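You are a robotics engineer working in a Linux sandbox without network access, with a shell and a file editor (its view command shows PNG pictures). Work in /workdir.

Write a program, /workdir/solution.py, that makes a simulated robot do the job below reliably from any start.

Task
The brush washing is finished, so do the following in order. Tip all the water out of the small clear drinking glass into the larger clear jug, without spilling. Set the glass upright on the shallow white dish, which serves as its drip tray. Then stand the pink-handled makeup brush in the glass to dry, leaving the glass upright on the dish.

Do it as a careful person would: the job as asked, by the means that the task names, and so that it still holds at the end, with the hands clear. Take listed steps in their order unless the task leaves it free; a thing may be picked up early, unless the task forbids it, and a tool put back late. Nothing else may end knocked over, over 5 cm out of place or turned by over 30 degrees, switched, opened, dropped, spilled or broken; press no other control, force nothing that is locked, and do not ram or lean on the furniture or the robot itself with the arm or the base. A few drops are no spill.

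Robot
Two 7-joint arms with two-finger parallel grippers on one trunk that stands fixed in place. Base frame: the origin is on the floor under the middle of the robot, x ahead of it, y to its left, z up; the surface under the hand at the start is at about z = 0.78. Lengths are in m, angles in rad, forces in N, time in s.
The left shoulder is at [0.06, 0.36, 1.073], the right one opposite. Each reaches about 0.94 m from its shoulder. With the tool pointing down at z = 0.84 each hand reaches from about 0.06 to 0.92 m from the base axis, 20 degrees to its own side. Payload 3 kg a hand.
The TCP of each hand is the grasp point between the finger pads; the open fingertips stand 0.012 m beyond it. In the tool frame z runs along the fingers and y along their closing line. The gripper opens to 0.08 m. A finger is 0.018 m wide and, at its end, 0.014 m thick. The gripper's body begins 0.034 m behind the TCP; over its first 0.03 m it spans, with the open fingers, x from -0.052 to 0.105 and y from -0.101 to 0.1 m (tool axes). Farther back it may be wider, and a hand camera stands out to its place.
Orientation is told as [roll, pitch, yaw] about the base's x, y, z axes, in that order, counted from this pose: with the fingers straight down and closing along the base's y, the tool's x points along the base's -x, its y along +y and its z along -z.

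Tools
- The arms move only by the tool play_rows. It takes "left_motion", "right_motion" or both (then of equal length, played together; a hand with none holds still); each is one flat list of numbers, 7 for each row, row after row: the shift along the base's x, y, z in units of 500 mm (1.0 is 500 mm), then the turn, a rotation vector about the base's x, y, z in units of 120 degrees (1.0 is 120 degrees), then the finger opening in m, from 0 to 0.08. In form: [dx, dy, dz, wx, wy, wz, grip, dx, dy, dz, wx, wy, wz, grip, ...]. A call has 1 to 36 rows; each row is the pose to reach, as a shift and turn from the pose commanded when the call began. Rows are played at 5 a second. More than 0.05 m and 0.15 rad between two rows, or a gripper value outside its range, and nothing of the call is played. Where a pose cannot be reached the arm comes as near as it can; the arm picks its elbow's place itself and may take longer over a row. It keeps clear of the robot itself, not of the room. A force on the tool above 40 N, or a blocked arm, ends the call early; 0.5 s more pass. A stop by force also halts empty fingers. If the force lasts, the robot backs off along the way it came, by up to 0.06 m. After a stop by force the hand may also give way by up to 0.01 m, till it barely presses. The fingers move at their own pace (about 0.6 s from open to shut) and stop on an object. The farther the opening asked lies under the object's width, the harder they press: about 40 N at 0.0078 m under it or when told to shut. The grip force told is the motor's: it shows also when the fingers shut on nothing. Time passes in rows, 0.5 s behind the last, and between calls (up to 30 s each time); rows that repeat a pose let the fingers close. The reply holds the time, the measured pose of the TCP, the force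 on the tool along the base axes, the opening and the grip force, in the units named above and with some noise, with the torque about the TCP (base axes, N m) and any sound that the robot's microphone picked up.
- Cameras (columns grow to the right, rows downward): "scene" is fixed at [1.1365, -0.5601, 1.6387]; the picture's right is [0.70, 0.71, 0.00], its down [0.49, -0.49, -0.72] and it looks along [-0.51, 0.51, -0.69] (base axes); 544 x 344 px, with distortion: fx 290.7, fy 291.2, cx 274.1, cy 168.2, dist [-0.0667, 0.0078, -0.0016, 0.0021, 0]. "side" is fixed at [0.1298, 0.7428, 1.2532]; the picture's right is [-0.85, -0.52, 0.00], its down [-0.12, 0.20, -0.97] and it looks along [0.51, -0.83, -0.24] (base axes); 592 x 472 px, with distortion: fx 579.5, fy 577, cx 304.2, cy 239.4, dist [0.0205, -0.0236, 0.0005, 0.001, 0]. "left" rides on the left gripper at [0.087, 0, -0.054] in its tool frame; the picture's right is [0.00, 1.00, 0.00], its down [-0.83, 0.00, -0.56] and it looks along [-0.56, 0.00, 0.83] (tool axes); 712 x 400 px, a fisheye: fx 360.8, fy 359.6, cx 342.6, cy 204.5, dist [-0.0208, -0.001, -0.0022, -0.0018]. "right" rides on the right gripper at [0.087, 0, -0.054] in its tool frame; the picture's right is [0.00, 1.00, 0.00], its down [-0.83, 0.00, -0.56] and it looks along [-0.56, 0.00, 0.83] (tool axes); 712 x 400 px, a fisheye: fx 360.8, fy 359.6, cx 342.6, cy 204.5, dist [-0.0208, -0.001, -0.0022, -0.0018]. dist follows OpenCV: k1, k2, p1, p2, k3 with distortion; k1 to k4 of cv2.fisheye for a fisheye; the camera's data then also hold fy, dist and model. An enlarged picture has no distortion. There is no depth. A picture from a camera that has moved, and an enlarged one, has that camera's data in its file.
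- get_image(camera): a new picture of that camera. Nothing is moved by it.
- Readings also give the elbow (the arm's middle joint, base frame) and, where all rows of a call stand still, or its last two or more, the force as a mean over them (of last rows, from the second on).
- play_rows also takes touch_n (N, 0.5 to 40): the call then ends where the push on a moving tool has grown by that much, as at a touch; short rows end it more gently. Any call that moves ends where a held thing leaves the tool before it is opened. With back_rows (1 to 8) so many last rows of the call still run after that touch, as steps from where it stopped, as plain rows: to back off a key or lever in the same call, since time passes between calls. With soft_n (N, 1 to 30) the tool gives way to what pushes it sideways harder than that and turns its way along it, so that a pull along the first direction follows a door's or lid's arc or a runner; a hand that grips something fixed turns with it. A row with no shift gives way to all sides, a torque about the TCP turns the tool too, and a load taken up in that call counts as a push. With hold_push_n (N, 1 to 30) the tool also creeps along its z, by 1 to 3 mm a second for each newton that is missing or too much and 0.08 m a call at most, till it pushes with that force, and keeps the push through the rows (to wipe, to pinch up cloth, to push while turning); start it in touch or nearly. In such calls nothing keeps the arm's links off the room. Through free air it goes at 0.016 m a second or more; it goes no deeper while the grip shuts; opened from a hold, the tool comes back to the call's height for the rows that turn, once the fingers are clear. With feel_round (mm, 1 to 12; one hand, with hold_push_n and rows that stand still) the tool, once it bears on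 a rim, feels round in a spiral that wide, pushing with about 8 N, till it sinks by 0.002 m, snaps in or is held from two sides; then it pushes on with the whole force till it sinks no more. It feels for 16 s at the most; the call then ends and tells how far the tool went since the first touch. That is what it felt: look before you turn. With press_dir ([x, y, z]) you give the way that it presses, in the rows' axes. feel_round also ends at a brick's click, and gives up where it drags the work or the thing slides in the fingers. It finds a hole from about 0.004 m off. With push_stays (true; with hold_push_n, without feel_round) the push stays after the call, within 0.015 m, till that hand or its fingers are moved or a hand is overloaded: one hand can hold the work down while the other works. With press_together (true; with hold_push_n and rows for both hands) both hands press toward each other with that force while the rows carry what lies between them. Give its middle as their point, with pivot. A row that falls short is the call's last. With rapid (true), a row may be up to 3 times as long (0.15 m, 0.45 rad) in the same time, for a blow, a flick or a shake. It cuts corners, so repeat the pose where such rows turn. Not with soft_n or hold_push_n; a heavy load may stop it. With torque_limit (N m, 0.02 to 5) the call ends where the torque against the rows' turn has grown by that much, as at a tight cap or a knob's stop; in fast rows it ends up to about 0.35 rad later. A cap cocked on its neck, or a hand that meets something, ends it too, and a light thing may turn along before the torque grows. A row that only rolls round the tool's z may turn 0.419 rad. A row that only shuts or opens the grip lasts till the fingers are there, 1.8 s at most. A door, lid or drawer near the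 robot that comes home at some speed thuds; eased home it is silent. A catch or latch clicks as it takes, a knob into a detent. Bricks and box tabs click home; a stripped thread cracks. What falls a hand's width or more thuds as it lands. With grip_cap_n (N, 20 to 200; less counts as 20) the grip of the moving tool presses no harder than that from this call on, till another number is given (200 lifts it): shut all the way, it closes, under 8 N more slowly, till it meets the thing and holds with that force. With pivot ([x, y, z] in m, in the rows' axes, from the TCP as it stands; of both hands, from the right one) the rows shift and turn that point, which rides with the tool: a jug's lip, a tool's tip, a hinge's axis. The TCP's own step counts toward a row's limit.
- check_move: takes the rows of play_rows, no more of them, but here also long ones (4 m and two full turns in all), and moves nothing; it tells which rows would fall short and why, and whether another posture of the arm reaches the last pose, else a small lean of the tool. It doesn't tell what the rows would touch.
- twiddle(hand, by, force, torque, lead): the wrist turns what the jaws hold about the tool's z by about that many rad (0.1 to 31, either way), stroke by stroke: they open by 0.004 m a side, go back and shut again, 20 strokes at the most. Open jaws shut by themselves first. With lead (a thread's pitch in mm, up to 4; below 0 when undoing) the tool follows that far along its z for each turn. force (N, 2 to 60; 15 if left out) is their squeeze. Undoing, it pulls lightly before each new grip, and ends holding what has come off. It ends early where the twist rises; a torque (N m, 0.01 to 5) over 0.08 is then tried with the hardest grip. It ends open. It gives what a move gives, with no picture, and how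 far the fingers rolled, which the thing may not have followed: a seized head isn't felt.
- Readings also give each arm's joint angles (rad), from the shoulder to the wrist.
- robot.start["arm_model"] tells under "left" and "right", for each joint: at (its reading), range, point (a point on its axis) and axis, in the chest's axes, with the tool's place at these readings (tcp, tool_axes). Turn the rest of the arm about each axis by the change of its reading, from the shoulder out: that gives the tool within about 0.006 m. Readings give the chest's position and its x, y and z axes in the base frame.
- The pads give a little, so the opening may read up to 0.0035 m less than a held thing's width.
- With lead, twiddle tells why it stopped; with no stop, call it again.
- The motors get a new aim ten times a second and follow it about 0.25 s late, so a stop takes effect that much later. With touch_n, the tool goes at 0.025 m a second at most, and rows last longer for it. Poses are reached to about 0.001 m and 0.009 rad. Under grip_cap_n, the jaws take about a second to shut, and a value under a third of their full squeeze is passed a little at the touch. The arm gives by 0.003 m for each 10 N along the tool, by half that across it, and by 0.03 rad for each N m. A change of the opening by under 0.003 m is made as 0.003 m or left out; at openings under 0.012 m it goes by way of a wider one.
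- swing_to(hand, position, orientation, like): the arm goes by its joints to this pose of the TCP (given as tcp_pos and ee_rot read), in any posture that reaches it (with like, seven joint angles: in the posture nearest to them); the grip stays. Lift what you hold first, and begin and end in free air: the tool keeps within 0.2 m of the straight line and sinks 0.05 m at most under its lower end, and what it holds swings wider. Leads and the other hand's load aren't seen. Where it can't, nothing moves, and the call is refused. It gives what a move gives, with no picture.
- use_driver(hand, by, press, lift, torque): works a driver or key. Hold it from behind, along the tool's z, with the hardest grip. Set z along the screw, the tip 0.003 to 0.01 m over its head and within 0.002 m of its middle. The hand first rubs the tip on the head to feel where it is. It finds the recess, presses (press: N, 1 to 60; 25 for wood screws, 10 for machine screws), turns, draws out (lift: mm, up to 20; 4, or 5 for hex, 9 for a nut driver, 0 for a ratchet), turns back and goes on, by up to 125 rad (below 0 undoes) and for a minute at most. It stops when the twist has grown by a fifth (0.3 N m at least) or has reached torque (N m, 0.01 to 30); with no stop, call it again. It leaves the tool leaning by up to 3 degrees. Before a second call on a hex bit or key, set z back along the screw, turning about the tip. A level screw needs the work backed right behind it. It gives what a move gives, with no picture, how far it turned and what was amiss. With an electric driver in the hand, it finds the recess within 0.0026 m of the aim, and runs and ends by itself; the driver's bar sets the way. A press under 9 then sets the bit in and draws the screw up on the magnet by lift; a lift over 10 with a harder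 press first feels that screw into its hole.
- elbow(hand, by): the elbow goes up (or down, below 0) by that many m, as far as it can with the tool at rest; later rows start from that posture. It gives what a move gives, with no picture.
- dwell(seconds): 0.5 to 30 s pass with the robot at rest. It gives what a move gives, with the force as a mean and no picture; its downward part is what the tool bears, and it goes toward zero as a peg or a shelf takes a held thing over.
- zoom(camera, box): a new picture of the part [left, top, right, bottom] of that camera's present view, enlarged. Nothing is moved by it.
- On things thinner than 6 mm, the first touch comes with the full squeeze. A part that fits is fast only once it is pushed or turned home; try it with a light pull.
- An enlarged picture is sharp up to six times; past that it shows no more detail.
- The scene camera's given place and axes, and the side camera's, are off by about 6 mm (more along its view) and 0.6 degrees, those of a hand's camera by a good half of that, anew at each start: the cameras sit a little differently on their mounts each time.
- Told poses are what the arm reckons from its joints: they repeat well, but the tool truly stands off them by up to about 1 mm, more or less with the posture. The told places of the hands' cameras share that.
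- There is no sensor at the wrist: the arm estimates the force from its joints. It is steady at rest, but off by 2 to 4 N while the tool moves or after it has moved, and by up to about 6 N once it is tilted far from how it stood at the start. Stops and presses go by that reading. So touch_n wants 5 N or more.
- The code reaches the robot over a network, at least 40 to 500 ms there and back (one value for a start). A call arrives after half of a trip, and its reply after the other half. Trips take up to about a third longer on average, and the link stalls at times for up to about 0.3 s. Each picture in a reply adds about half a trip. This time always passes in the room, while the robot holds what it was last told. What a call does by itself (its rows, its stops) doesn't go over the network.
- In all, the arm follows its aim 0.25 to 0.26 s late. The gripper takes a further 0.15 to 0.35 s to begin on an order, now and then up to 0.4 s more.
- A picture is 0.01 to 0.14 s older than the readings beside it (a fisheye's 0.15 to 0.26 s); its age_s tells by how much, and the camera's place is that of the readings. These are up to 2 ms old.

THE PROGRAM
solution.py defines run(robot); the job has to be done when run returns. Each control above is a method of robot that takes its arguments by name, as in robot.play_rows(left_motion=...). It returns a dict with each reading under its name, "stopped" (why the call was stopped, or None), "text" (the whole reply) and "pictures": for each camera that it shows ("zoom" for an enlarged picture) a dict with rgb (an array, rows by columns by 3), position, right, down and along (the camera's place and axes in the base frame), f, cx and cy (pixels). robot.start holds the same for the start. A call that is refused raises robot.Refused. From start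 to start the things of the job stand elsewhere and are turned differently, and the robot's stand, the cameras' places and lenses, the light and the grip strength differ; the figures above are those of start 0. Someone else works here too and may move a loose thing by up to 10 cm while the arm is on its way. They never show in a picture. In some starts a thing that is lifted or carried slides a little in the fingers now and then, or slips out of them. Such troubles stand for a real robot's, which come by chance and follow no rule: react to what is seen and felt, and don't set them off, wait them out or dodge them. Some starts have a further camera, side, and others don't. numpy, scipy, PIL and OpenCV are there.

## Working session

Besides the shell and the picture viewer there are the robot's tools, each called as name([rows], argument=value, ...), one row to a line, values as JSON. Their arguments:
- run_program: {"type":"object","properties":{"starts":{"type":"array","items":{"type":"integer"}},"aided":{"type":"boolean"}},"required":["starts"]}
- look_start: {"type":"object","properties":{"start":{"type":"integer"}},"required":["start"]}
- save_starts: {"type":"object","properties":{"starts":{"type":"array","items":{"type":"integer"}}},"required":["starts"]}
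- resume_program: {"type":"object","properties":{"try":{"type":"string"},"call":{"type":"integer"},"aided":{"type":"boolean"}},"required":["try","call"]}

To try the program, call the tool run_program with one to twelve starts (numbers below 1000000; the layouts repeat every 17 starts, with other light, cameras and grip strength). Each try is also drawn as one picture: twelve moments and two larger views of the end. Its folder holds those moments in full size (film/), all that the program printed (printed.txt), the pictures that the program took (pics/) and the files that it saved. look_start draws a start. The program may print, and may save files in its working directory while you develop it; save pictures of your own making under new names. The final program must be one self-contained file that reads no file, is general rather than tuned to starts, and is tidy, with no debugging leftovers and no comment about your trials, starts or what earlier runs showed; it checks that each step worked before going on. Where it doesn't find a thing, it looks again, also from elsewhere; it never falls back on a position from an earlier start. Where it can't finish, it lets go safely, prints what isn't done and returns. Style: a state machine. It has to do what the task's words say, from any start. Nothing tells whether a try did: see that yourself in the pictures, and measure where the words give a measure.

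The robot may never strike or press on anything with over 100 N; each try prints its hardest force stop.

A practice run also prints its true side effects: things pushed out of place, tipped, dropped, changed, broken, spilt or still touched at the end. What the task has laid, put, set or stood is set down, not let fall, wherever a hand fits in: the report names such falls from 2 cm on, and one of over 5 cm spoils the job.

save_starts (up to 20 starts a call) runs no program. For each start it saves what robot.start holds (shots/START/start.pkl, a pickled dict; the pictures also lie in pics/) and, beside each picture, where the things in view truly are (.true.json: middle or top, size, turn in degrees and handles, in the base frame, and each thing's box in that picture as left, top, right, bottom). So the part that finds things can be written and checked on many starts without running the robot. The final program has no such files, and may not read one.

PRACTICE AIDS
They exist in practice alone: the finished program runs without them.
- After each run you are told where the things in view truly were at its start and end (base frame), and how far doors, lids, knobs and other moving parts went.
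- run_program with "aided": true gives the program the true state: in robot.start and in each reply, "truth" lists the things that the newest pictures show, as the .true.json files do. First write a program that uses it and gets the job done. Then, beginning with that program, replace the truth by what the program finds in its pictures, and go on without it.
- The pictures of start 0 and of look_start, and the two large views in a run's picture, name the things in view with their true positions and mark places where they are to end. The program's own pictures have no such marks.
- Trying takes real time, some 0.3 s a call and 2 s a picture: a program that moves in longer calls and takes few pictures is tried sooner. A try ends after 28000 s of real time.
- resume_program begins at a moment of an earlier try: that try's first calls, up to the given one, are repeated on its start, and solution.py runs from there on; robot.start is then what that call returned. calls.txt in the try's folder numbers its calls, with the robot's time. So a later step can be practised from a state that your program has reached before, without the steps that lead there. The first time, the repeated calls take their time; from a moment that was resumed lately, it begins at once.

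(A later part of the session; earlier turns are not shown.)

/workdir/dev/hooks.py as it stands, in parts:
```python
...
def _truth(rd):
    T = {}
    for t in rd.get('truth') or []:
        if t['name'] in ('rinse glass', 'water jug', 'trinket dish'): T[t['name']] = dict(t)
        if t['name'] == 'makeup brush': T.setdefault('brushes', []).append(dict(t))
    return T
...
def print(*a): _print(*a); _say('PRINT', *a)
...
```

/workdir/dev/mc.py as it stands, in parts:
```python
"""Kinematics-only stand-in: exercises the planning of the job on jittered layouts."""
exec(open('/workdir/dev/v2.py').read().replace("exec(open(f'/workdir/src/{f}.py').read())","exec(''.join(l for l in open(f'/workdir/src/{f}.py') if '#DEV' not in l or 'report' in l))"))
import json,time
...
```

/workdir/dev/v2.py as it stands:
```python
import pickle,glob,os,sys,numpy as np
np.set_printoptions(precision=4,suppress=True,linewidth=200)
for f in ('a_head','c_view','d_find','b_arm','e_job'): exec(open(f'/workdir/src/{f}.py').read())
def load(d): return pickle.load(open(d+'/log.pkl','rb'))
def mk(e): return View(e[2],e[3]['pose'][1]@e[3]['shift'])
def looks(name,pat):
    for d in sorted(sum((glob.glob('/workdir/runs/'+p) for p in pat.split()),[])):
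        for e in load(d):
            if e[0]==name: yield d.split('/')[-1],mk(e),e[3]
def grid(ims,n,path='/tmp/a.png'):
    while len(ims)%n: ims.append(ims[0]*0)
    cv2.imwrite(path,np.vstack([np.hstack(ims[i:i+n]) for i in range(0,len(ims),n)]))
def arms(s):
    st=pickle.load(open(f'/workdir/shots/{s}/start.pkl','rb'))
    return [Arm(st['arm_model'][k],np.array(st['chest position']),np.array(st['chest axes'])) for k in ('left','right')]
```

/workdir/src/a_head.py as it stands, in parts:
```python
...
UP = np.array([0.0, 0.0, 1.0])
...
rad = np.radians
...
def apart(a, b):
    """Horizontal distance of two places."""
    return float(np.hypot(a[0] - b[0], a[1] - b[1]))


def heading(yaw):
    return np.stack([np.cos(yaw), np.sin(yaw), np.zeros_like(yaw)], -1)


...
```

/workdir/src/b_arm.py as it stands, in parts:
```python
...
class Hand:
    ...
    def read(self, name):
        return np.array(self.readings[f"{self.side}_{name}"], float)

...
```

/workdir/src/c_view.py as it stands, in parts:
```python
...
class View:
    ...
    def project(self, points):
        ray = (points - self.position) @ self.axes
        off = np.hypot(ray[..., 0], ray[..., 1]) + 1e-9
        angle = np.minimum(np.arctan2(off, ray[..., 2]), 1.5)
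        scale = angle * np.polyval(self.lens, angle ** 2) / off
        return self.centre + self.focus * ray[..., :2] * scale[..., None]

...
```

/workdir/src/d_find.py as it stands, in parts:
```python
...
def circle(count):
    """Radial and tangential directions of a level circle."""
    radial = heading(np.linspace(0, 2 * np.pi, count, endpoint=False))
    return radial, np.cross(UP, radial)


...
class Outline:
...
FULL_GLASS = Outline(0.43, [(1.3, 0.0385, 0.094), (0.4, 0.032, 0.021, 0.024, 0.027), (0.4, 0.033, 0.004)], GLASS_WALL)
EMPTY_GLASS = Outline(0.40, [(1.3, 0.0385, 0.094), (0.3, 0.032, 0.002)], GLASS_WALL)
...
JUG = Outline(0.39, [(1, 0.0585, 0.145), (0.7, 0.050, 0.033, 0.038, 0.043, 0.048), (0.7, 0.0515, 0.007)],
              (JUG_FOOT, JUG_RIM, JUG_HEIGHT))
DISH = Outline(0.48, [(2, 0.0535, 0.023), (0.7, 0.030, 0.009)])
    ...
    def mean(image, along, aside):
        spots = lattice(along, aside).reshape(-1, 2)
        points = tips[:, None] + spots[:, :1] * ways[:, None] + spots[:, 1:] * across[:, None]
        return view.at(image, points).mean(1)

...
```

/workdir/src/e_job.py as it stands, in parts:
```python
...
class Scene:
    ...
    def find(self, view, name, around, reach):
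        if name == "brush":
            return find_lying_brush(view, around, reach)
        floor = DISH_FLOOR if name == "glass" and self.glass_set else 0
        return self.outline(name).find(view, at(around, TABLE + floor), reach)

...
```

```bash
cd /workdir; cut -c1-190 runs/023_start115/dbg.txt | grep -v 'find jug' | sed -n 1,200p | awk '/survey_L1/,/take_brush_R1/' | grep -v fingers; cat dev/stats.py
```

```text
LOOK survey_L1 t 1.5 [0.5    0.2399 1.2204] w 0.08 F [-1.5  1.5 -1. ] q [ 0.23  -0.216  0.014  1.897  0.045  1.628  0.243]
   find dish 0.38 1.28 [ 0.6462 -0.1091  0.78  ]   
   find glass 0.38 0.90 [0.9752 0.2549 0.78  ]   
   find brush 0.38 0.48 [0.9105 0.2523 0.79  ] -167.8  
   plan False [ 0.2437 -0.2146  0.0025  1.8974  0.0428  1.6283  0.2449] [0.0302 0.2236 1.1395 0.3263] 0
LOOK survey_R1 t 5.2 [ 0.5003 -0.2404  1.2202] w 0.08 F [ 2.8 -2.4  0.9] q [ 0.222 -0.216  0.021  1.899  0.049  1.625  0.237]
   find dish 0.38 1.47 [ 0.6498 -0.1167  0.78  ]   
   find glass 0.38 0.66 [ 0.6176 -0.1349  0.78  ]   
   find brush 0.38 1.68 [ 0.6988 -0.2785  0.79  ] 4.6  
   plan False [ 0.3714 -0.7129  0.0001  2.3115  0.0638  1.7056  0.3748] [0.0647 0.1413 0.7253 0.293 ] 0
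LOOK survey_L2 t 9.4 [0.3296 0.2401 1.22  ] w 0.08 F [ 0.   0.4 -0.3] q [ 0.367 -0.716  0.003  2.313  0.066  1.705  0.374]
   find dish 0.38 0.68 [ 0.6326 -0.11    0.78  ]   
   find glass 0.38 0.72 [0.74   0.2619 0.78  ]   
   find brush 0.38 0.13 [0.8265 0.0813 0.79  ] 161.8  
   plan False [ 0.3705 -0.7131  0.0006  2.3116  0.0639  1.7058  0.3743] [0.0657 0.1413 0.7252 0.2929] 0
LOOK survey_R2 t 13.4 [ 0.3301 -0.2401  1.2198] w 0.08 F [ 0.6 -2.2 -0.3] q [ 0.368 -0.716  0.002  2.313  0.065  1.703  0.37 ]
   find dish 0.38 1.47 [ 0.6496 -0.1163  0.78  ]   
   find glass 0.38 0.55 [ 0.7331 -0.5616  0.78  ]   
   find brush 0.38 1.63 [ 0.6995 -0.2777  0.79  ] 3.8  
   plan False [0.5649 0.2349 0.0086 1.3548 0.093  1.6986 0.5785] [0.119  0.1134 0.9048 0.2881] 0
LOOK survey_R3 t 18.1 [ 0.5501 -0.0198  1.2201] w 0.08 F [ 2.5 -3.9 -0.2] q [0.51  0.237 0.077 1.351 0.077 1.7   0.586]
   find dish 0.38 1.52 [ 0.6505 -0.1151  0.78  ]   
   find glass 0.38 1.17 [0.7436 0.2601 0.78  ]   
   find brush 0.38 1.67 [ 0.6988 -0.2755  0.79  ] 4.9  
   find_handle [0.5214 0.0442 0.78  ]
   plan 80.0 [-0.3747  0.1949  0.0548  2.1237  1.2082  1.4317  0.8238] [0.1762 0.2598 0.9131 0.294 ] 0
   plan -40.0 [ 0.1211  0.0593 -0.1201  2.2432  1.562   0.5584  1.1397] [0.5297 0.0591 0.4107 0.1391] 30
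LOOK take_glass_L1 t 30.5 [0.6669 0.3243 1.0398] w 0.08 F [ 1.5  0.  -0.2] q [ 0.159  0.059 -0.157  2.244  1.562  0.559  1.143]
   find glass 0.13 1.23 [0.7418 0.2616 0.78  ]  d 2.4 
LOOK take_glass_L2 t 32.8 [0.6773 0.3167 0.9403] w 0.08 F [ 1.7  1.8 -0.2] q [ 0.087  0.305 -0.159  2.241  2.103  0.883  0.567]
   find glass 0.13 1.20 [0.7409 0.2606 0.78  ]  d 1.4 
LOOK take_glass_L3 t 35.2 [0.6864 0.3061 0.8407] w 0.08 F [ 1.8  1.3 -0.2] q [-0.038  0.646 -0.084  2.159  2.293  1.297  0.29 ]
   find glass 0.13 1.04 [0.7417 0.2593 0.78  ]  d 1.5 
   feel left 0.0013 F [ 1.7  2.8 -0.5] 
LOOK take_glass_L4 t 39.7 [0.7363 0.2633 0.8338] w 0.08 F [ 1.7  2.8 -0.5] q [ 0.012  0.74  -0.037  1.981  2.361  1.197  0.305]
   held [-1.5 -0.4  1.1] [-1.6 -0.4  1. ] [0.1 4.6] 
   plan -125.0 [ 0.021  0.314 -0.014  2.098  2.257  0.963  0.543] [0.1931 0.0698 0.3276 0.1753] 0
LOOK pour_L1 t 51.3 [0.6989 0.2154 1.0196] w 0.0707 F [-1.1  0.  -4.6] q [ 0.068  0.75  -0.124  1.197  0.82   1.84   0.866]
LOOK pour_L2 t 53.6 [0.6462 0.1426 1.0372] w 0.0707 F [ 0.2 -0.9 -5.1] q [ 0.248  0.469 -0.129  1.566  0.745  1.56   0.897]
   held [ 1.9  0.4 -5.2] [ 2.2  0.4 -0.9] [-2.6  1.9] 
   water_tint 0.060391172766685486
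LOOK pour_L3 t 72.3 [0.6462 0.1433 1.0367] w 0.0707 F [-1.1 -0.3 -4.5] q [ 0.258  0.473 -0.143  1.562  0.749  1.567  0.894]
   held [-0.1  0.4  3.4] [-0.2  0.4  0.6] [1.6 3.5] 
   water_tint 0.005362823139876127
   plan 80.0 [-0.3431  0.1947  0.0214  2.1233  1.2124  1.4367  0.8222] [0.0039 0.2599 0.9135 0.294 ] 0
LOOK set_glass_R1 t 75.2 [ 0.6086 -0.3519  1.0402] w 0.08 F [-0.8 -3.   0.5] q [-0.344  0.192  0.021  2.128  1.216  1.435  0.824]
   find dish 0.13 1.46 [ 0.6507 -0.1103  0.78  ]  d 4.8 
   plan 20.0 [ 0.9132  0.4514  0.072   1.6862 -1.1568  1.0919 -1.1883] [0.5609 0.0427 0.7757 0.1165] 34
LOOK set_glass_L1 t 81.9 [ 0.5567 -0.1444  1.0394] w 0.0707 F [ 0.7  3.9 -1.1] q [ 0.895  0.452  0.094  1.684 -1.164  1.1   -1.185]
   held [-3.4 -0.8  2.8] [-3.5 -0.8  1.7] [0.6 4.1] 
   find dish 0.13 0.88 [ 0.6524 -0.1125  0.78  ]  d 2.9 
LOOK set_glass_L2 t 85.1 [ 0.6528 -0.1124  0.89  ] w 0.0707 F [ 1.5  4.2 -1.2] q [ 0.962  0.878 -0.101  1.503 -1.616  1.15  -0.775]
   held [-0.2  0.6 -0.4] [-0.1  0.6  0.3] [-0.4  3.7] 
LOOK set_glass_R2 t 85.1 [ 0.6085 -0.352   1.0404] w 0.08 F [ 1.3 -4.4  0.3] q [-0.344  0.192  0.021  2.128  1.216  1.435  0.824]
   find dish 0.13 0.37 [ 0.6521 -0.1104  0.78  ]  d 2.2 
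PRINT SET_GLASS: the dish is not to be seen
   plan False [ 0.2437 -0.2146  0.0025  1.8974  0.0428  1.6283  0.2449] [0.1598 0.0406 1.1395 0.3263] 0
LOOK survey_R4 t 93.7 [ 0.5003 -0.2395  1.2195] w 0.08 F [ 3.2 -3.7  0.6] q [ 0.222 -0.213  0.023  1.894  0.049  1.632  0.241]
   find dish 0.38 0.61 [ 0.6847 -0.1962  0.78  ]   
   plan False [ 0.3705 -0.7131  0.0006  2.3116  0.0639  1.7058  0.3743] [0.0656 0.0673 0.7252 0.2929] 0
LOOK survey_R5 t 96.0 [ 0.3294 -0.2397  1.22  ] w 0.08 F [ 2.2 -2.2  0.5] q [ 0.37  -0.714  0.     2.311  0.066  1.709  0.379]
   find dish 0.38 0.73 [ 0.5707 -0.1402  0.78  ]   
   plan False [0.5649 0.2349 0.0086 1.3548 0.093  1.6986 0.5785] [0.1186 0.0464 0.9048 0.2881] 0
LOOK survey_R6 t 99.2 [ 0.55   -0.0195  1.2204] w 0.08 F [-0.4 -3.3  1.2] q [0.501 0.239 0.087 1.349 0.073 1.703 0.595]
   find dish 0.38 0.72 [0.9959 0.1432 0.78  ]   
   plan False [-0.0664  0.0619 -0.003   1.5787 -0.012   1.6753 -0.0696] [0.0925 0.1469 1.1287 0.3103] 0
LOOK survey_R7 t 102.4 [ 0.6007 -0.3988  1.22  ] w 0.08 F [ 1.1 -2.4 -0.4] q [ 0.103  0.066 -0.178  1.573  0.002  1.679 -0.077]
   find dish 0.38 0.97 [ 0.6516 -0.1151  0.78  ]   
   plan 80.0 [-0.3741  0.1975  0.055   2.1202  1.2085  1.4314  0.8249] [0.1955 0.0563 0.9167 0.2936] 0
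LOOK set_glass_R3 t 106.2 [ 0.6102 -0.3525  1.0404] w 0.08 F [ 1.3 -1.3  0.7] q [-0.318  0.195 -0.003  2.119  1.215  1.438  0.822]
   find dish 0.13 1.53 [ 0.6501 -0.1112  0.78  ]  d 4.2 
   plan 20.0 [ 0.8996  0.4533  0.0907  1.6836 -1.163   1.0989 -1.1863] [0.3464 0.0417 0.7712 0.115 ] 33
LOOK set_glass_L3 t 108.4 [ 0.5561 -0.1454  1.0401] w 0.0707 F [ 1.3  3.2 -1.2] q [ 0.913  0.452  0.075  1.682 -1.154  1.094 -1.19 ]
   held [ 0.3 -0.2  0.2] [ 0.3 -0.2 -0.1] [0.2 3.9] 
   find dish 0.13 0.83 [ 0.6528 -0.1127  0.78  ]  d 3.1 
LOOK set_glass_L4 t 111.5 [ 0.6535 -0.1124  0.8892] w 0.0707 F [ 0.7  4.3 -0.4] q [ 0.972  0.88  -0.119  1.501 -1.604  1.138 -0.777]
   held [ 1.6  1.9 -1. ] [ 1.6  1.9 -2.1] [0.6 4.6] 
LOOK set_glass_R4 t 111.5 [ 0.6099 -0.3518  1.0399] w 0.08 F [ 2.  -2.5  0.2] q [-0.318  0.195 -0.003  2.121  1.215  1.436  0.822]
   find dish 0.13 0.37 [ 0.6518 -0.1105  0.78  ]  d 2.4 
PRINT SET_GLASS: the dish is not to be seen
   plan False [ 0.2437 -0.2146  0.0025  1.8974  0.0428  1.6283  0.2449] [0.1575 0.0412 1.1395 0.3263] 0
LOOK survey_R8 t 120.1 [ 0.5003 -0.2406  1.2197] w 0.08 F [ 2.1 -1.9  0.1] q [ 0.236 -0.215  0.009  1.897  0.045  1.627  0.244]
   find dish 0.38 0.61 [ 0.7713 -0.1678  0.78  ]   
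   plan False [ 0.3705 -0.7131  0.0006  2.3116  0.0639  1.7058  0.3743] [0.0643 0.0663 0.7252 0.2929] 0
LOOK survey_R9 t 122.3 [ 0.3295 -0.2405  1.2204] w 0.08 F [ 2.6 -3.3 -0.3] q [ 0.372 -0.717  0.     2.314  0.065  1.705  0.375]
   find dish 0.38 0.78 [ 0.572  -0.1405  0.78  ]   
   plan False [0.5649 0.2349 0.0086 1.3548 0.093  1.6986 0.5785] [0.1188 0.0468 0.9048 0.2881] 0
LOOK survey_R10 t 125.5 [ 0.5495 -0.0195  1.2204] w 0.08 F [ 0.9 -2.7 -0.3] q [0.508 0.236 0.08  1.353 0.077 1.7   0.59 ]
   find dish 0.38 0.73 [ 0.8864 -0.1967  0.78  ]   
   plan False [-0.0664  0.0619 -0.003   1.5787 -0.012   1.6753 -0.0696] [0.092  0.1474 1.1287 0.3103] 0
LOOK survey_R11 t 128.7 [ 0.6008 -0.3981  1.2199] w 0.08 F [ 1.4 -2.1 -1.1] q [ 0.112  0.063 -0.183  1.578 -0.005  1.672 -0.077]
   find dish 0.38 0.96 [ 0.6519 -0.1162  0.78  ]   
   plan 80.0 [-0.3716  0.1991  0.0503  2.1179  1.2076  1.4336  0.8248] [0.1948 0.0573 0.919  0.2934] 0
LOOK set_glass_R5 t 132.5 [ 0.6105 -0.3529  1.0396] w 0.08 F [ 0.9 -2.7 -0.6] q [-0.333  0.197  0.012  2.117  1.213  1.436  0.822]
   find dish 0.13 1.49 [ 0.6502 -0.1104  0.78  ]  d 6.0 
   plan 20.0 [ 0.9142  0.451   0.0717  1.6867 -1.1564  1.0923 -1.1879] [0.3324 0.0428 0.78   0.1178] 35
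LOOK set_glass_L5 t 134.7 [ 0.5561 -0.1448  1.0396] w 0.0707 F [ 1.9  2.7 -1.3] q [ 0.927  0.45   0.056  1.688 -1.152  1.087 -1.187]
   held [-2.1 -2.4  1.1] [-2.  -2.4  2. ] [-0.6  4. ] 
   find dish 0.13 0.88 [ 0.6528 -0.1125  0.78  ]  d 3.3 
LOOK set_glass_L6 t 137.7 [ 0.6534 -0.1125  0.8892] w 0.0707 F [ 1.6  4.2 -1.2] q [ 0.986  0.881 -0.138  1.504 -1.602  1.133 -0.77 ]
   held [ 4.4  1.4 -2.2] [ 4.5  1.4 -1.5] [-0.4  3.6] 
LOOK set_glass_R6 t 137.7 [ 0.6104 -0.3528  1.0397] w 0.08 F [ 1.2 -4.5 -0.2] q [-0.333  0.197  0.012  2.119  1.211  1.436  0.822]
   find dish 0.13 0.42 [ 0.6513 -0.1105  0.78  ]  d 2.5 
   feel left 0.0009 F [ 1.9  4.1 -1.1] 
   feel left 0.0086 F [0.1 2.7 2.3] stopped in row 11 (left hand): the force on the tool changed by as much as was asked; the commanded 
LOOK set_glass_R7 t 149.5 [ 0.6103 -0.3527  1.0397] w 0.08 F [ 0.9 -4.2  0.2] q [-0.333  0.197  0.012  2.119  1.211  1.436  0.822]
   find dish 0.13 1.22 [ 0.6498 -0.1087  0.78  ]  d 2.3 
   find glass 0.13 1.28 [ 0.6512 -0.1087  0.788 ]  d 1.9 
   plan -80.0 [ 0.3596  0.0389 -0.0181  1.9144  0.3157  1.0513 -1.1936] [0.1885 0.2055 1.1224 0.3126] 0
   plan 80.0 [ 0.1094  0.4672  0.017   1.7082 -0.0213  0.7922 -3.0849] [1.8987 0.0174 0.5629 0.1608] 83
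LOOK take_brush_R1 t 163.6 [ 0.7557 -0.2734  0.979 ] w 0.08 F [ 0.7 -1.3 -0.3] q [ 0.077  0.468  0.056  1.709 -0.052  0.794 -3.061]
import sys,glob,re,collections,numpy as np
S=collections.OrderedDict(); 
for d in sorted(sum((glob.glob('/workdir/runs/'+p) for p in sys.argv[1:]),[])):
    look=''; s=d.split('start')[1]
    for l in open(d+'/dbg.txt'):
        w=l.split()
        if not w: continue
        if w[0]=='LOOK': look=w[1]
        elif w[0]=='find' and not look.startswith('survey'):
            if w[1]=='jug' and not look.startswith('pour'): key=('other','jug','far' if float(re.search(r' d ([\d.]+)',l)[1])>20 else 'near')
            else: key=(look,w[1],w[2])
            e=re.search(r'err \[(.*)\]',l); S.setdefault(key,[]).append((float(w[3]),float(re.search(r' d ([\d.]+)',l)[1]),np.hypot(*map(float,e[1].split())) if e else -1,s))
        elif w[0]=='water_tint': S.setdefault((look,'tint',''),[]).append((float(w[1]),0,0,s))
        elif w[0]=='held':
            if w[1]=='None': print('held None',s,look); continue
            v=[list(map(float,x.split())) for x in re.findall(r'\[(.*?)\]',l)]; t=re.search(r'tilt (\S+) true (\S+)',l)
            S.setdefault((look,'held',''),[]).append((abs(float(t[1]))-float(t[2]) if t else v[2][0],np.linalg.norm(v[1] if t else v[0]),np.linalg.norm(v[3]) if t else -1,s))
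        elif w[0]=='feel': S.setdefault((look,'feel',''),[]).append((float(w[2])*1e3,0,0,s))
for k,v in S.items():
    a=np.array([x[:3] for x in v]); i=a[:,0].argmin(); j=a[:,1].argmax()
    print(f"{' '.join(k):30} n{len(v):3} val {a[i,0]:.2f}({v[i][3]}) / {a[:,0].mean():.2f} / {a[:,0].max():.2f}  d {a[:,1].mean():.1f}/{a[j,1]:.1f}({v[j][3]})  err {a[:,2].mean():.1f}/{a[:,2].max():.1f}")
```

View /workdir/runs/023_start115/film.png

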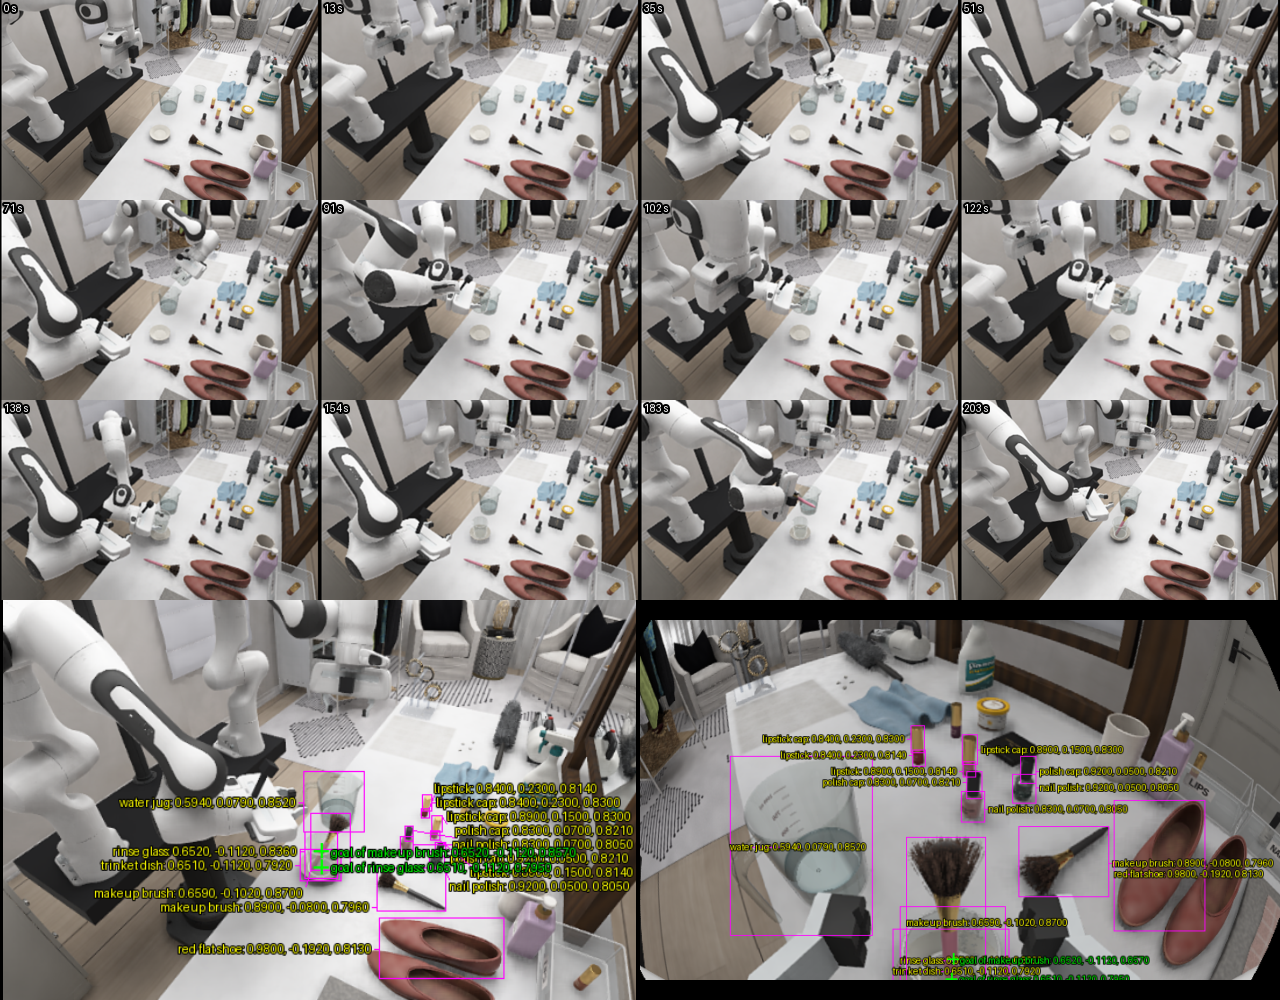

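```bash
cd /workdir; export OMP_NUM_THREADS=1 OPENBLAS_NUM_THREADS=1; python dev/stats.py '023_*' '020_*'; cat > /tmp/t.py <<'E'
exec(open('/workdir/dev/v2.py').read())
ims=[]
for n,v,d in looks('set_glass_R2','023_*'):
    s=DISH.find(v,d['places']['dish'],.01)
    u=v.project(d['places']['dish']).astype(int)
    im=cv2.copyMakeBorder(v.rgb[...,::-1].astype(np.uint8),100,100,100,100,0)[u[1]-10:u[1]+170,u[0]+10:u[0]+190]
    im=cv2.resize(im,None,fx=2,fy=2); cv2.putText(im,f'{n[9:]} {s.clarity:.2f}',(5,20),0,.6,(0,0,255),2); ims.append(im)
grid(ims,5)
E
python /tmp/t.py; grep -c LOOK runs/023_*/dbg.txt
```

```text
other jug near                 n184 val 0.00(2) / 0.91 / 1.55  d 4.3/15.4(118)  err 0.6/12.5
take_glass_L1 glass 0.13       n 16 val 0.92(5) / 1.25 / 1.35  d 4.2/8.2(109)  err 0.1/5.0
take_glass_L2 glass 0.13       n 16 val 1.12(113) / 1.28 / 1.41  d 1.4/3.8(5)  err -0.1/1.8
take_glass_L3 glass 0.13       n 16 val 0.97(113) / 1.13 / 1.21  d 2.1/3.9(5)  err 0.1/3.8
take_glass_L3 feel             n 16 val 0.30(9) / 0.79 / 1.50  d 0.0/0.0(1)  err 0.0/0.0
take_glass_L4 held             n 16 val 0.10(13) / 1.02 / 2.50  d 2.2/3.4(2)  err 0.6/4.0
pour_L1 jug 0.13               n 16 val 0.72(117) / 1.00 / 1.39  d 3.3/7.8(105)  err 0.1/3.6
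pour_L2 held                   n 16 val -6.10(109) / -0.65 / 2.00  d 4.8/31.4(109)  err 0.1/2.5
pour_L2 jug 0.13               n 16 val 0.82(113) / 0.92 / 1.18  d 1.8/2.9(5)  err 0.0/2.8
pour_L2 tint                   n 16 val 0.00(109) / 0.07 / 0.09  d 0.0/0.0(1)  err 0.0/0.0
pour_L3 held                   n 16 val -0.20(105) / 1.28 / 7.20  d 2.7/9.4(112)  err 0.3/3.9
pour_L3 tint                   n 16 val -0.00(2) / 0.01 / 0.02  d 0.0/0.0(1)  err 0.0/0.0
set_glass_R1 dish 0.13         n 16 val 1.20(114) / 1.39 / 1.51  d 3.5/8.6(114)  err -0.0/2.6
set_glass_L1 held              n 16 val -1.90(102) / 0.64 / 2.20  d 3.9/8.9(110)  err 0.0/2.8
set_glass_L1 dish 0.13         n 16 val 0.78(2) / 0.92 / 1.10  d 3.0/4.9(112)  err 0.2/3.3
set_glass_L2 held              n 16 val -1.50(9) / 0.78 / 2.60  d 1.8/5.1(102)  err 0.1/3.5
set_glass_R2 dish 0.13         n 16 val 0.37(115) / 0.70 / 0.98  d 7.1/63.1(117)  err 0.3/3.5
set_glass_R2 feel              n 31 val 0.40(2) / 3.84 / 14.10  d 0.0/0.0(1)  err 0.0/0.0
set_glass_R3 dish 0.13         n 16 val 1.07(102) / 1.20 / 1.53  d 1.7/4.3(109)  err 0.0/2.3
set_glass_R3 glass 0.13        n 15 val 1.07(1) / 1.23 / 1.37  d 2.2/4.9(102)  err 0.1/2.5
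other jug far                  n 30 val 0.00(105) / 0.24 / 0.52  d 132.8/188.5(117)  err 71.1/188.3
take_brush_R1 brush 0.13       n 16 val 1.64(112) / 1.75 / 1.81  d 3.2/7.6(105)  err -1.0/-1.0
take_brush_R2 brush 0.13       n 16 val 1.44(115) / 1.57 / 1.64  d 1.3/2.2(105)  err -1.0/-1.0
take_brush_R2 feel             n 16 val 0.30(109) / 0.74 / 1.30  d 0.0/0.0(1)  err 0.0/0.0
stand_brush_L1 dish 0.13       n 16 val 1.09(115) / 1.22 / 1.30  d 3.4/6.5(1)  err 0.3/5.8
stand_brush_L1 glass 0.13      n 16 val 0.73(9) / 0.90 / 1.04  d 4.9/7.4(110)  err 1.0/5.7
stand_brush_L2 held            n 16 val -4.30(5) / -0.29 / 2.10  d 3.8/6.9(9)  err -1.0/-1.0
stand_brush_L2 dish 0.13       n 16 val 1.10(114) / 1.22 / 1.29  d 0.4/1.8(1)  err 0.2/4.7
stand_brush_L2 glass 0.13      n 16 val 0.77(113) / 0.97 / 1.07  d 2.0/8.0(5)  err 0.4/4.7
stand_brush_L3 held            n 16 val -3.20(2) / -0.61 / 1.40  d 2.8/21.5(9)  err -1.0/-1.0
stand_brush_L3 dish 0.13       n 16 val 1.08(114) / 1.20 / 1.27  d 0.3/0.6(110)  err 0.3/4.9
stand_brush_L3 glass 0.13      n 16 val 0.77(14) / 1.03 / 1.17  d 1.1/6.3(113)  err 0.4/4.7
stand_brush_L3 feel            n 32 val 0.20(105) / 0.76 / 1.70  d 0.0/0.0(1)  err 0.0/0.0
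check_R1 dish 0.13             n 16 val 1.02(117) / 1.15 / 1.23  d 0.3/0.6(110)  err 0.3/4.7
check_R1 glass 0.13            n 16 val 0.51(115) / 0.68 / 0.77  d 24.4/131.9(9)  err 13.6/132.0
check_R1 glass 0.01            n  3 val 0.49(9) / 0.57 / 0.61  d 4.5/6.7(113)  err 2.6/4.4
set_glass_L3 held              n  1 val 0.20(115) / 0.20 / 0.20  d 0.4/0.4(115)  err -1.0/-1.0
set_glass_L3 dish 0.13         n  1 val 0.83(115) / 0.83 / 0.83  d 3.1/3.1(115)  err -1.0/-1.0
set_glass_L4 held              n  1 val 0.60(115) / 0.60 / 0.60  d 2.7/2.7(115)  err -1.0/-1.0
set_glass_R4 dish 0.13         n  1 val 0.37(115) / 0.37 / 0.37  d 2.4/2.4(115)  err -1.0/-1.0
set_glass_R5 dish 0.13         n  1 val 1.49(115) / 1.49 / 1.49  d 6.0/6.0(115)  err -1.0/-1.0
set_glass_L5 held              n  1 val -0.60(115) / -0.60 / -0.60  d 3.4/3.4(115)  err -1.0/-1.0
set_glass_L5 dish 0.13         n  1 val 0.88(115) / 0.88 / 0.88  d 3.3/3.3(115)  err -1.0/-1.0
set_glass_L6 held              n  1 val -0.40(115) / -0.40 / -0.40  d 5.1/5.1(115)  err -1.0/-1.0
set_glass_R6 dish 0.13         n  1 val 0.42(115) / 0.42 / 0.42  d 2.5/2.5(115)  err -1.0/-1.0
set_glass_R6 feel              n  2 val 0.90(115) / 4.75 / 8.60  d 0.0/0.0(115)  err 0.0/0.0
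set_glass_R7 dish 0.13         n  1 val 1.22(115) / 1.22 / 1.22  d 2.3/2.3(115)  err -1.0/-1.0
set_glass_R7 glass 0.13        n  1 val 1.28(115) / 1.28 / 1.28  d 1.9/1.9(115)  err -1.0/-1.0
set_glass_R2 dish 0.01         n  1 val 0.41(117) / 0.41 / 0.41  d 3.0/3.0(117)  err -1.0/-1.0
runs/023_start102/dbg.txt:21
runs/023_start105/dbg.txt:21
runs/023_start109/dbg.txt:22
runs/023_start110/dbg.txt:21
runs/023_start112/dbg.txt:21
runs/023_start113/dbg.txt:26
runs/023_start114/dbg.txt:21
runs/023_start115/dbg.txt:40
runs/023_start117/dbg.txt:21
runs/023_start118/dbg.txt:21
```

View /tmp/a.png

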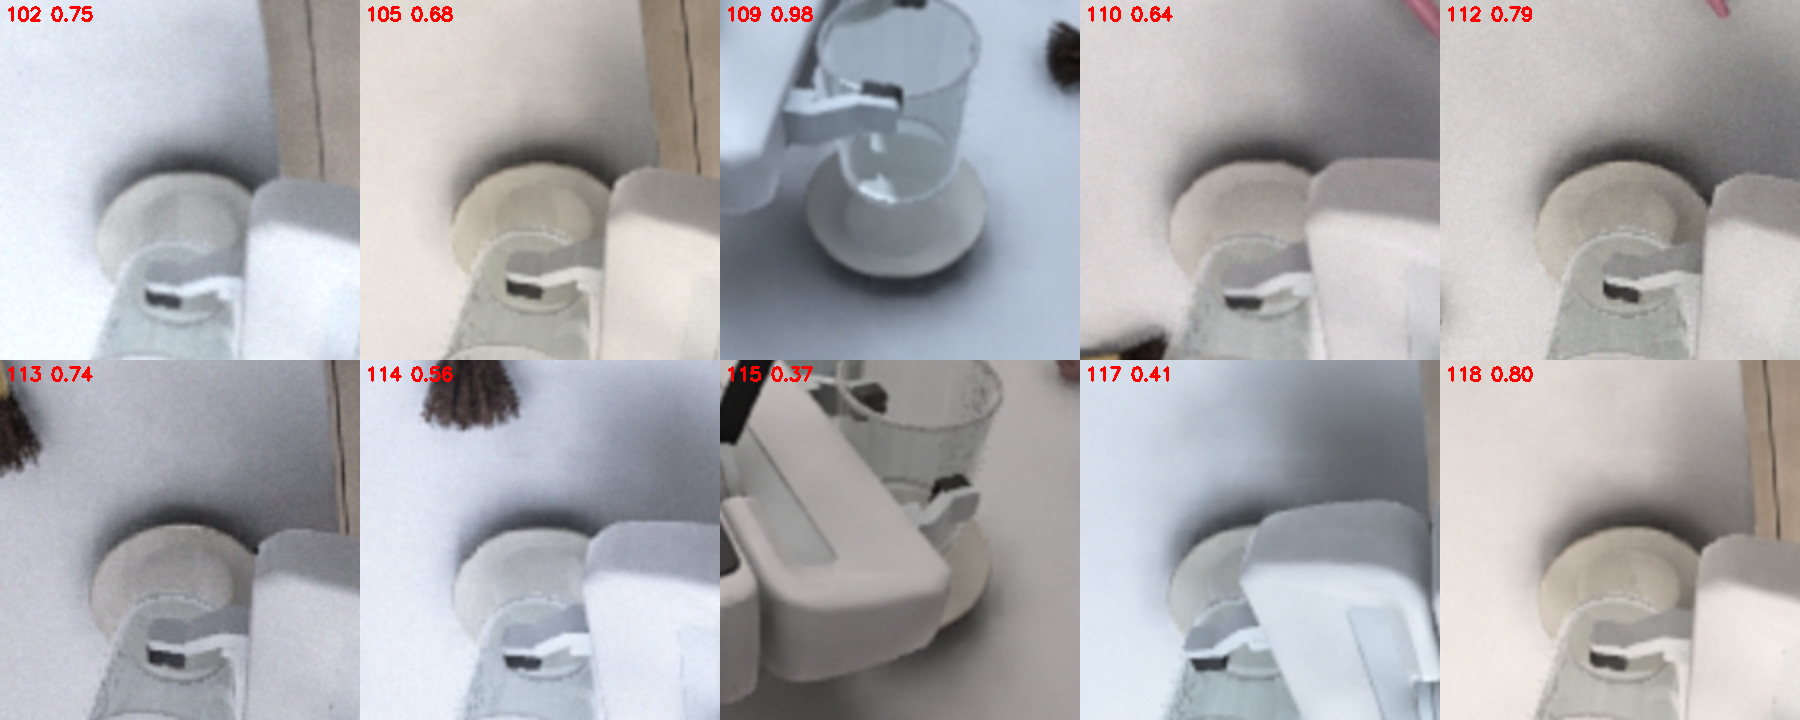

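```bash
cd /workdir; export OMP_NUM_THREADS=1 OPENBLAS_NUM_THREADS=1; cat > /tmp/t.py <<'E'
exec(open('/workdir/dev/v2.py').read())
import re,json
rng=np.random.default_rng(0)
def truth(s):
    for f in glob.glob(f'/workdir/shots/{s%17}/pics/*.true.json'):
        t=json.load(open(f)); t=t if isinstance(t,list) else t['things']
        for x in t:
            if x['name']=='trinket dish': return np.array(x['centre'][:2])
if sys.argv[1]=='0':
  E={}
  for d in sorted(glob.glob('/workdir/runs/02[03]_*')):
    s=int(d.split('start')[1]); look=''
    for l in open(d+'/dbg.txt'):
        w=l.split()
        if w and w[0]=='LOOK': look=w[1]
        if w[:2]==['find','dish'] and look in('set_glass_R1','set_glass_L1','set_glass_R2'):
            p=np.array(list(map(float,re.search(r'\[(.*?)\]',l)[1].split())))[:2]; E.setdefault(look,{})[s]=(p-truth(s))*1e3
  for k,v in E.items():
    a=np.array(list(v.values())); print(k,a.mean(0),a.std(0),np.hypot(*a.T).max())
for look,name,O in [[('pour_L1','jug',JUG),('pour_L2','jug',JUG),('take_glass_L1','glass',FULL_GLASS),('take_glass_L3','glass',FULL_GLASS)],[('set_glass_L1','dish',DISH),('set_glass_R1','dish',DISH),('stand_brush_L2','glass',EMPTY_GLASS),('check_L1','glass',EMPTY_GLASS)]][int(sys.argv[1])]:
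    c=[]
    for n,v,d in looks(look,'023_* 020_*'):
        for k in range(5):
            p=d['places'][name]+rng.uniform(.035,.1)*heading(rng.uniform(0,7)); s=O.find(v,p,.01)
            if apart(s.place,p)<.02: c.append(s.clarity)
    print(look,len(c),np.percentile(c,[50,90,97,100]).round(2),flush=True)
E
python /tmp/t.py 0 > /tmp/m1.txt & python /tmp/t.py 1 > /tmp/m2.txt; wait; cat /tmp/m1.txt /tmp/m2.txt; grep -E 'LOOK survey|find glass|find jug|find dish' runs/023_start113/dbg.txt | cut -c1-90 | head -30
```

```text
set_glass_R1 [0.1062 0.3313] [1.3155 2.038 ] 4.304648650006174
set_glass_L1 [1.5625 1.35  ] [0.6343 1.1565] 3.534119409414465
set_glass_R2 [ 0.9625 -0.4   ] [1.715  2.1909] 4.257933771208845
pour_L1 61 [0.13 0.25 0.29 0.31]
pour_L2 62 [0.12 0.37 0.44 0.47]
take_glass_L1 58 [0.14 0.24 0.29 0.49]
take_glass_L3 78 [0.18 0.31 0.39 0.43]
set_glass_L1 73 [0.17 0.29 0.36 0.39]
set_glass_R1 43 [0.08 0.27 0.4  0.56]
stand_brush_L2 40 [0.19 0.52 0.8  0.83]
check_L1 42 [0.23 0.73 0.84 0.85]
LOOK survey_L1 t 1.5 [0.5    0.2398 1.22  ] w 0.0799 F [ 2.3 -1.4  0.1] q [ 0.23  -0.215  
   find jug 0.38 1.18 [0.6579 0.0608 0.78  ]   
   find dish 0.38 0.61 [0.8867 0.4272 0.78  ]   
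   find glass 0.38 0.87 [0.7563 0.2391 0.78  ]   
LOOK survey_R1 t 6.6 [ 0.4999 -0.2398  1.2202] w 0.0799 F [-0.9  1.1  0.7] q [ 0.213 -0.21
   find jug 0.38 1.34 [0.6599 0.0639 0.78  ]   
   find dish 0.38 1.38 [ 0.613  -0.1783  0.78  ]   
   find glass 0.38 0.59 [ 0.9074 -0.1502  0.78  ]   
LOOK survey_L2 t 11.5 [0.3296 0.2401 1.2207] w 0.0799 F [ 1.1 -1.7  1.9] q [ 0.372 -0.714 
   find jug 0.38 1.08 [0.6605 0.0602 0.78  ]   
   find dish 0.38 0.62 [0.8499 0.4593 0.78  ]   
   find glass 0.38 0.80 [0.7597 0.239  0.78  ]   
LOOK survey_R2 t 17.1 [ 0.3305 -0.2397  1.2206] w 0.0799 F [-1.   1.3  1.7] q [ 0.368 -0.7
   find jug 0.38 0.65 [ 0.6054 -0.1815  0.78  ]   
   find dish 0.38 1.28 [ 0.6126 -0.1796  0.78  ]   
   find glass 0.38 0.53 [ 0.7006 -0.5538  0.78  ]   
LOOK survey_R3 t 22.7 [ 0.5506 -0.0194  1.2198] w 0.0799 F [-0.7  0.5  1.5] q [0.504 0.237
   find jug 0.38 1.35 [0.6576 0.0618 0.78  ]   
   find dish 0.38 1.36 [ 0.6124 -0.1783  0.78  ]   
   find glass 0.38 0.99 [0.7571 0.2417 0.78  ]   
LOOK survey_L3 t 27.9 [0.5997 0.4002 1.2203] w 0.0799 F [-0.3 -1.5  0.3] q [ 0.002  0.059 
   find jug 0.38 1.19 [0.6585 0.0592 0.78  ]   
   find dish 0.38 1.18 [1.0836 0.2926 0.78  ]   
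   find glass 0.38 0.95 [0.7579 0.2398 0.78  ]   
LOOK survey_R4 t 33.0 [ 0.5999 -0.4008  1.2196] w 0.0799 F [-0.9  1.4  0.6] q [ 0.105  0.0
   find jug 0.38 0.68 [ 0.6096 -0.19    0.78  ]   
   find dish 0.38 1.40 [ 0.6137 -0.1782  0.78  ]   
   find glass 0.38 0.52 [ 0.8312 -0.1972  0.78  ]   
   find jug 0.13 1.24 [0.6573 0.0609 0.78  ]  d 0.9 
   find glass 0.13 1.15 [0.7571 0.2429 0.78  ]  d 1.2 
```

```bash
cd /workdir; export OMP_NUM_THREADS=1 OPENBLAS_NUM_THREADS=1; cat > /tmp/t.py <<'E'
exec(open('/workdir/dev/v2.py').read())
import re,json
def truth(s):
    T={}
    for f in glob.glob(f'/workdir/shots/{s%17}/pics/*.true.json'):
        t=json.load(open(f)); t=t if isinstance(t,list) else t['things']
        for x in t:
            n={'trinket dish':'dish','rinse glass':'glass','water jug':'jug'}.get(x['name'])
            if n: T[n]=np.array(x['centre'])-(.0135*heading(rad(x['yaw'])) if n=='jug' else 0)
    return T
F=[];B={}
for d in sorted(glob.glob('/workdir/runs/01[2-7]_*')+glob.glob('/workdir/runs/02[0-9]_*')):
    if not os.path.exists(d+'/dbg.txt'): continue
    s=int(d.split('start')[1]); look=''; T=truth(s)
    for l in open(d+'/dbg.txt'):
        w=l.split()
        if w and w[0]=='LOOK':
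            look=w[1]
            if not look.startswith('survey'): break
        if w and w[0]=='find' and w[1] in T:
            p=np.array(list(map(float,re.search(r'\[(.*?)\]',l)[1].split()))); c=float(w[3])
            if apart(p,T[w[1]])>.025: F.append((c,w[1],d,look,p))
            else: B.setdefault(w[1],{}).setdefault(d.split('/')[-1],[]).append(c)
for k,v in B.items(): print(k,sorted((max(x),n) for n,x in v.items())[:6])
F.sort(key=lambda f:-f[0]); ims=[]
for c,n,d,look,p in F[:18]:
    print(c,n,d[14:],look,p)
    e=[e for e in load(d) if e[0]==look][0]; v=mk(e); O={'jug':JUG,'dish':DISH,'glass':FULL_GLASS}[n]
    im=cv2.resize(v.rgb[...,::-1].astype(np.uint8),None,fx=3,fy=3)
    for _,r,*h in O.rings:
        for u in v.project(p+r*circle(24)[0]+h[0]*UP): cv2.circle(im,tuple(int(x*3+1) for x in u),1,(0,0,255),-1)
    u=(v.project(p+.03*UP)*3).astype(int); im=cv2.copyMakeBorder(im,150,150,150,150,0)[u[1]:u[1]+300,u[0]:u[0]+300].copy()
    cv2.putText(im,f'{n} {c:.2f} {d[14:]}',(5,20),0,.5,(0,0,255),2); ims.append(im)
grid(ims,6)
E
python /tmp/t.py
```

```text
jug [(1.17, '021_start16'), (1.2, '013_start1'), (1.2, '017_start1'), (1.2, '020_start1'), (1.21, '020_start14'), (1.22, '014_start14')]
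glass [(0.99, '023_start113'), (1.02, '020_start13'), (1.03, '020_start1'), (1.04, '017_start13'), (1.04, '023_start118'), (1.05, '013_start1')]
dish [(1.25, '021_start16'), (1.26, '020_start1'), (1.26, '021_start8'), (1.26, '023_start114'), (1.27, '017_start1'), (1.31, '013_start1')]
1.21 dish 014_start9 survey_L1 [0.8201 0.3092 0.78  ]
1.21 dish 020_start9 survey_L1 [0.82   0.3093 0.78  ]
1.2 dish 021_start11 survey_L3 [1.0836 0.2893 0.78  ]
1.18 dish 023_start113 survey_L3 [1.0836 0.2926 0.78  ]
1.17 dish 014_start9 survey_L2 [0.8306 0.3085 0.78  ]
1.17 dish 020_start9 survey_L2 [0.8303 0.3082 0.78  ]
0.93 glass 021_start11 survey_L1 [0.9786 0.2854 0.78  ]
0.9 glass 023_start115 survey_L1 [0.9752 0.2549 0.78  ]
0.86 glass 023_start109 survey_L1 [0.9642 0.2058 0.78  ]
0.84 dish 023_start109 survey_L1 [0.5764 0.3248 0.78  ]
0.78 glass 014_start9 survey_R1 [ 0.6385 -0.2453  0.78  ]
0.76 dish 014_start2 survey_L1 [0.5767 0.3721 0.78  ]
0.76 dish 020_start2 survey_L1 [0.5767 0.3722 0.78  ]
0.76 glass 020_start9 survey_R1 [ 0.6383 -0.2461  0.78  ]
0.74 dish 023_start110 survey_L1 [0.672  0.2922 0.78  ]
0.73 jug 014_start6 survey_R2 [ 0.6242 -0.175   0.78  ]
0.73 jug 017_start6 survey_R2 [ 0.6222 -0.1762  0.78  ]
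0.72 glass 020_start9 survey_R2 [ 0.3405 -0.2587  0.78  ]
```

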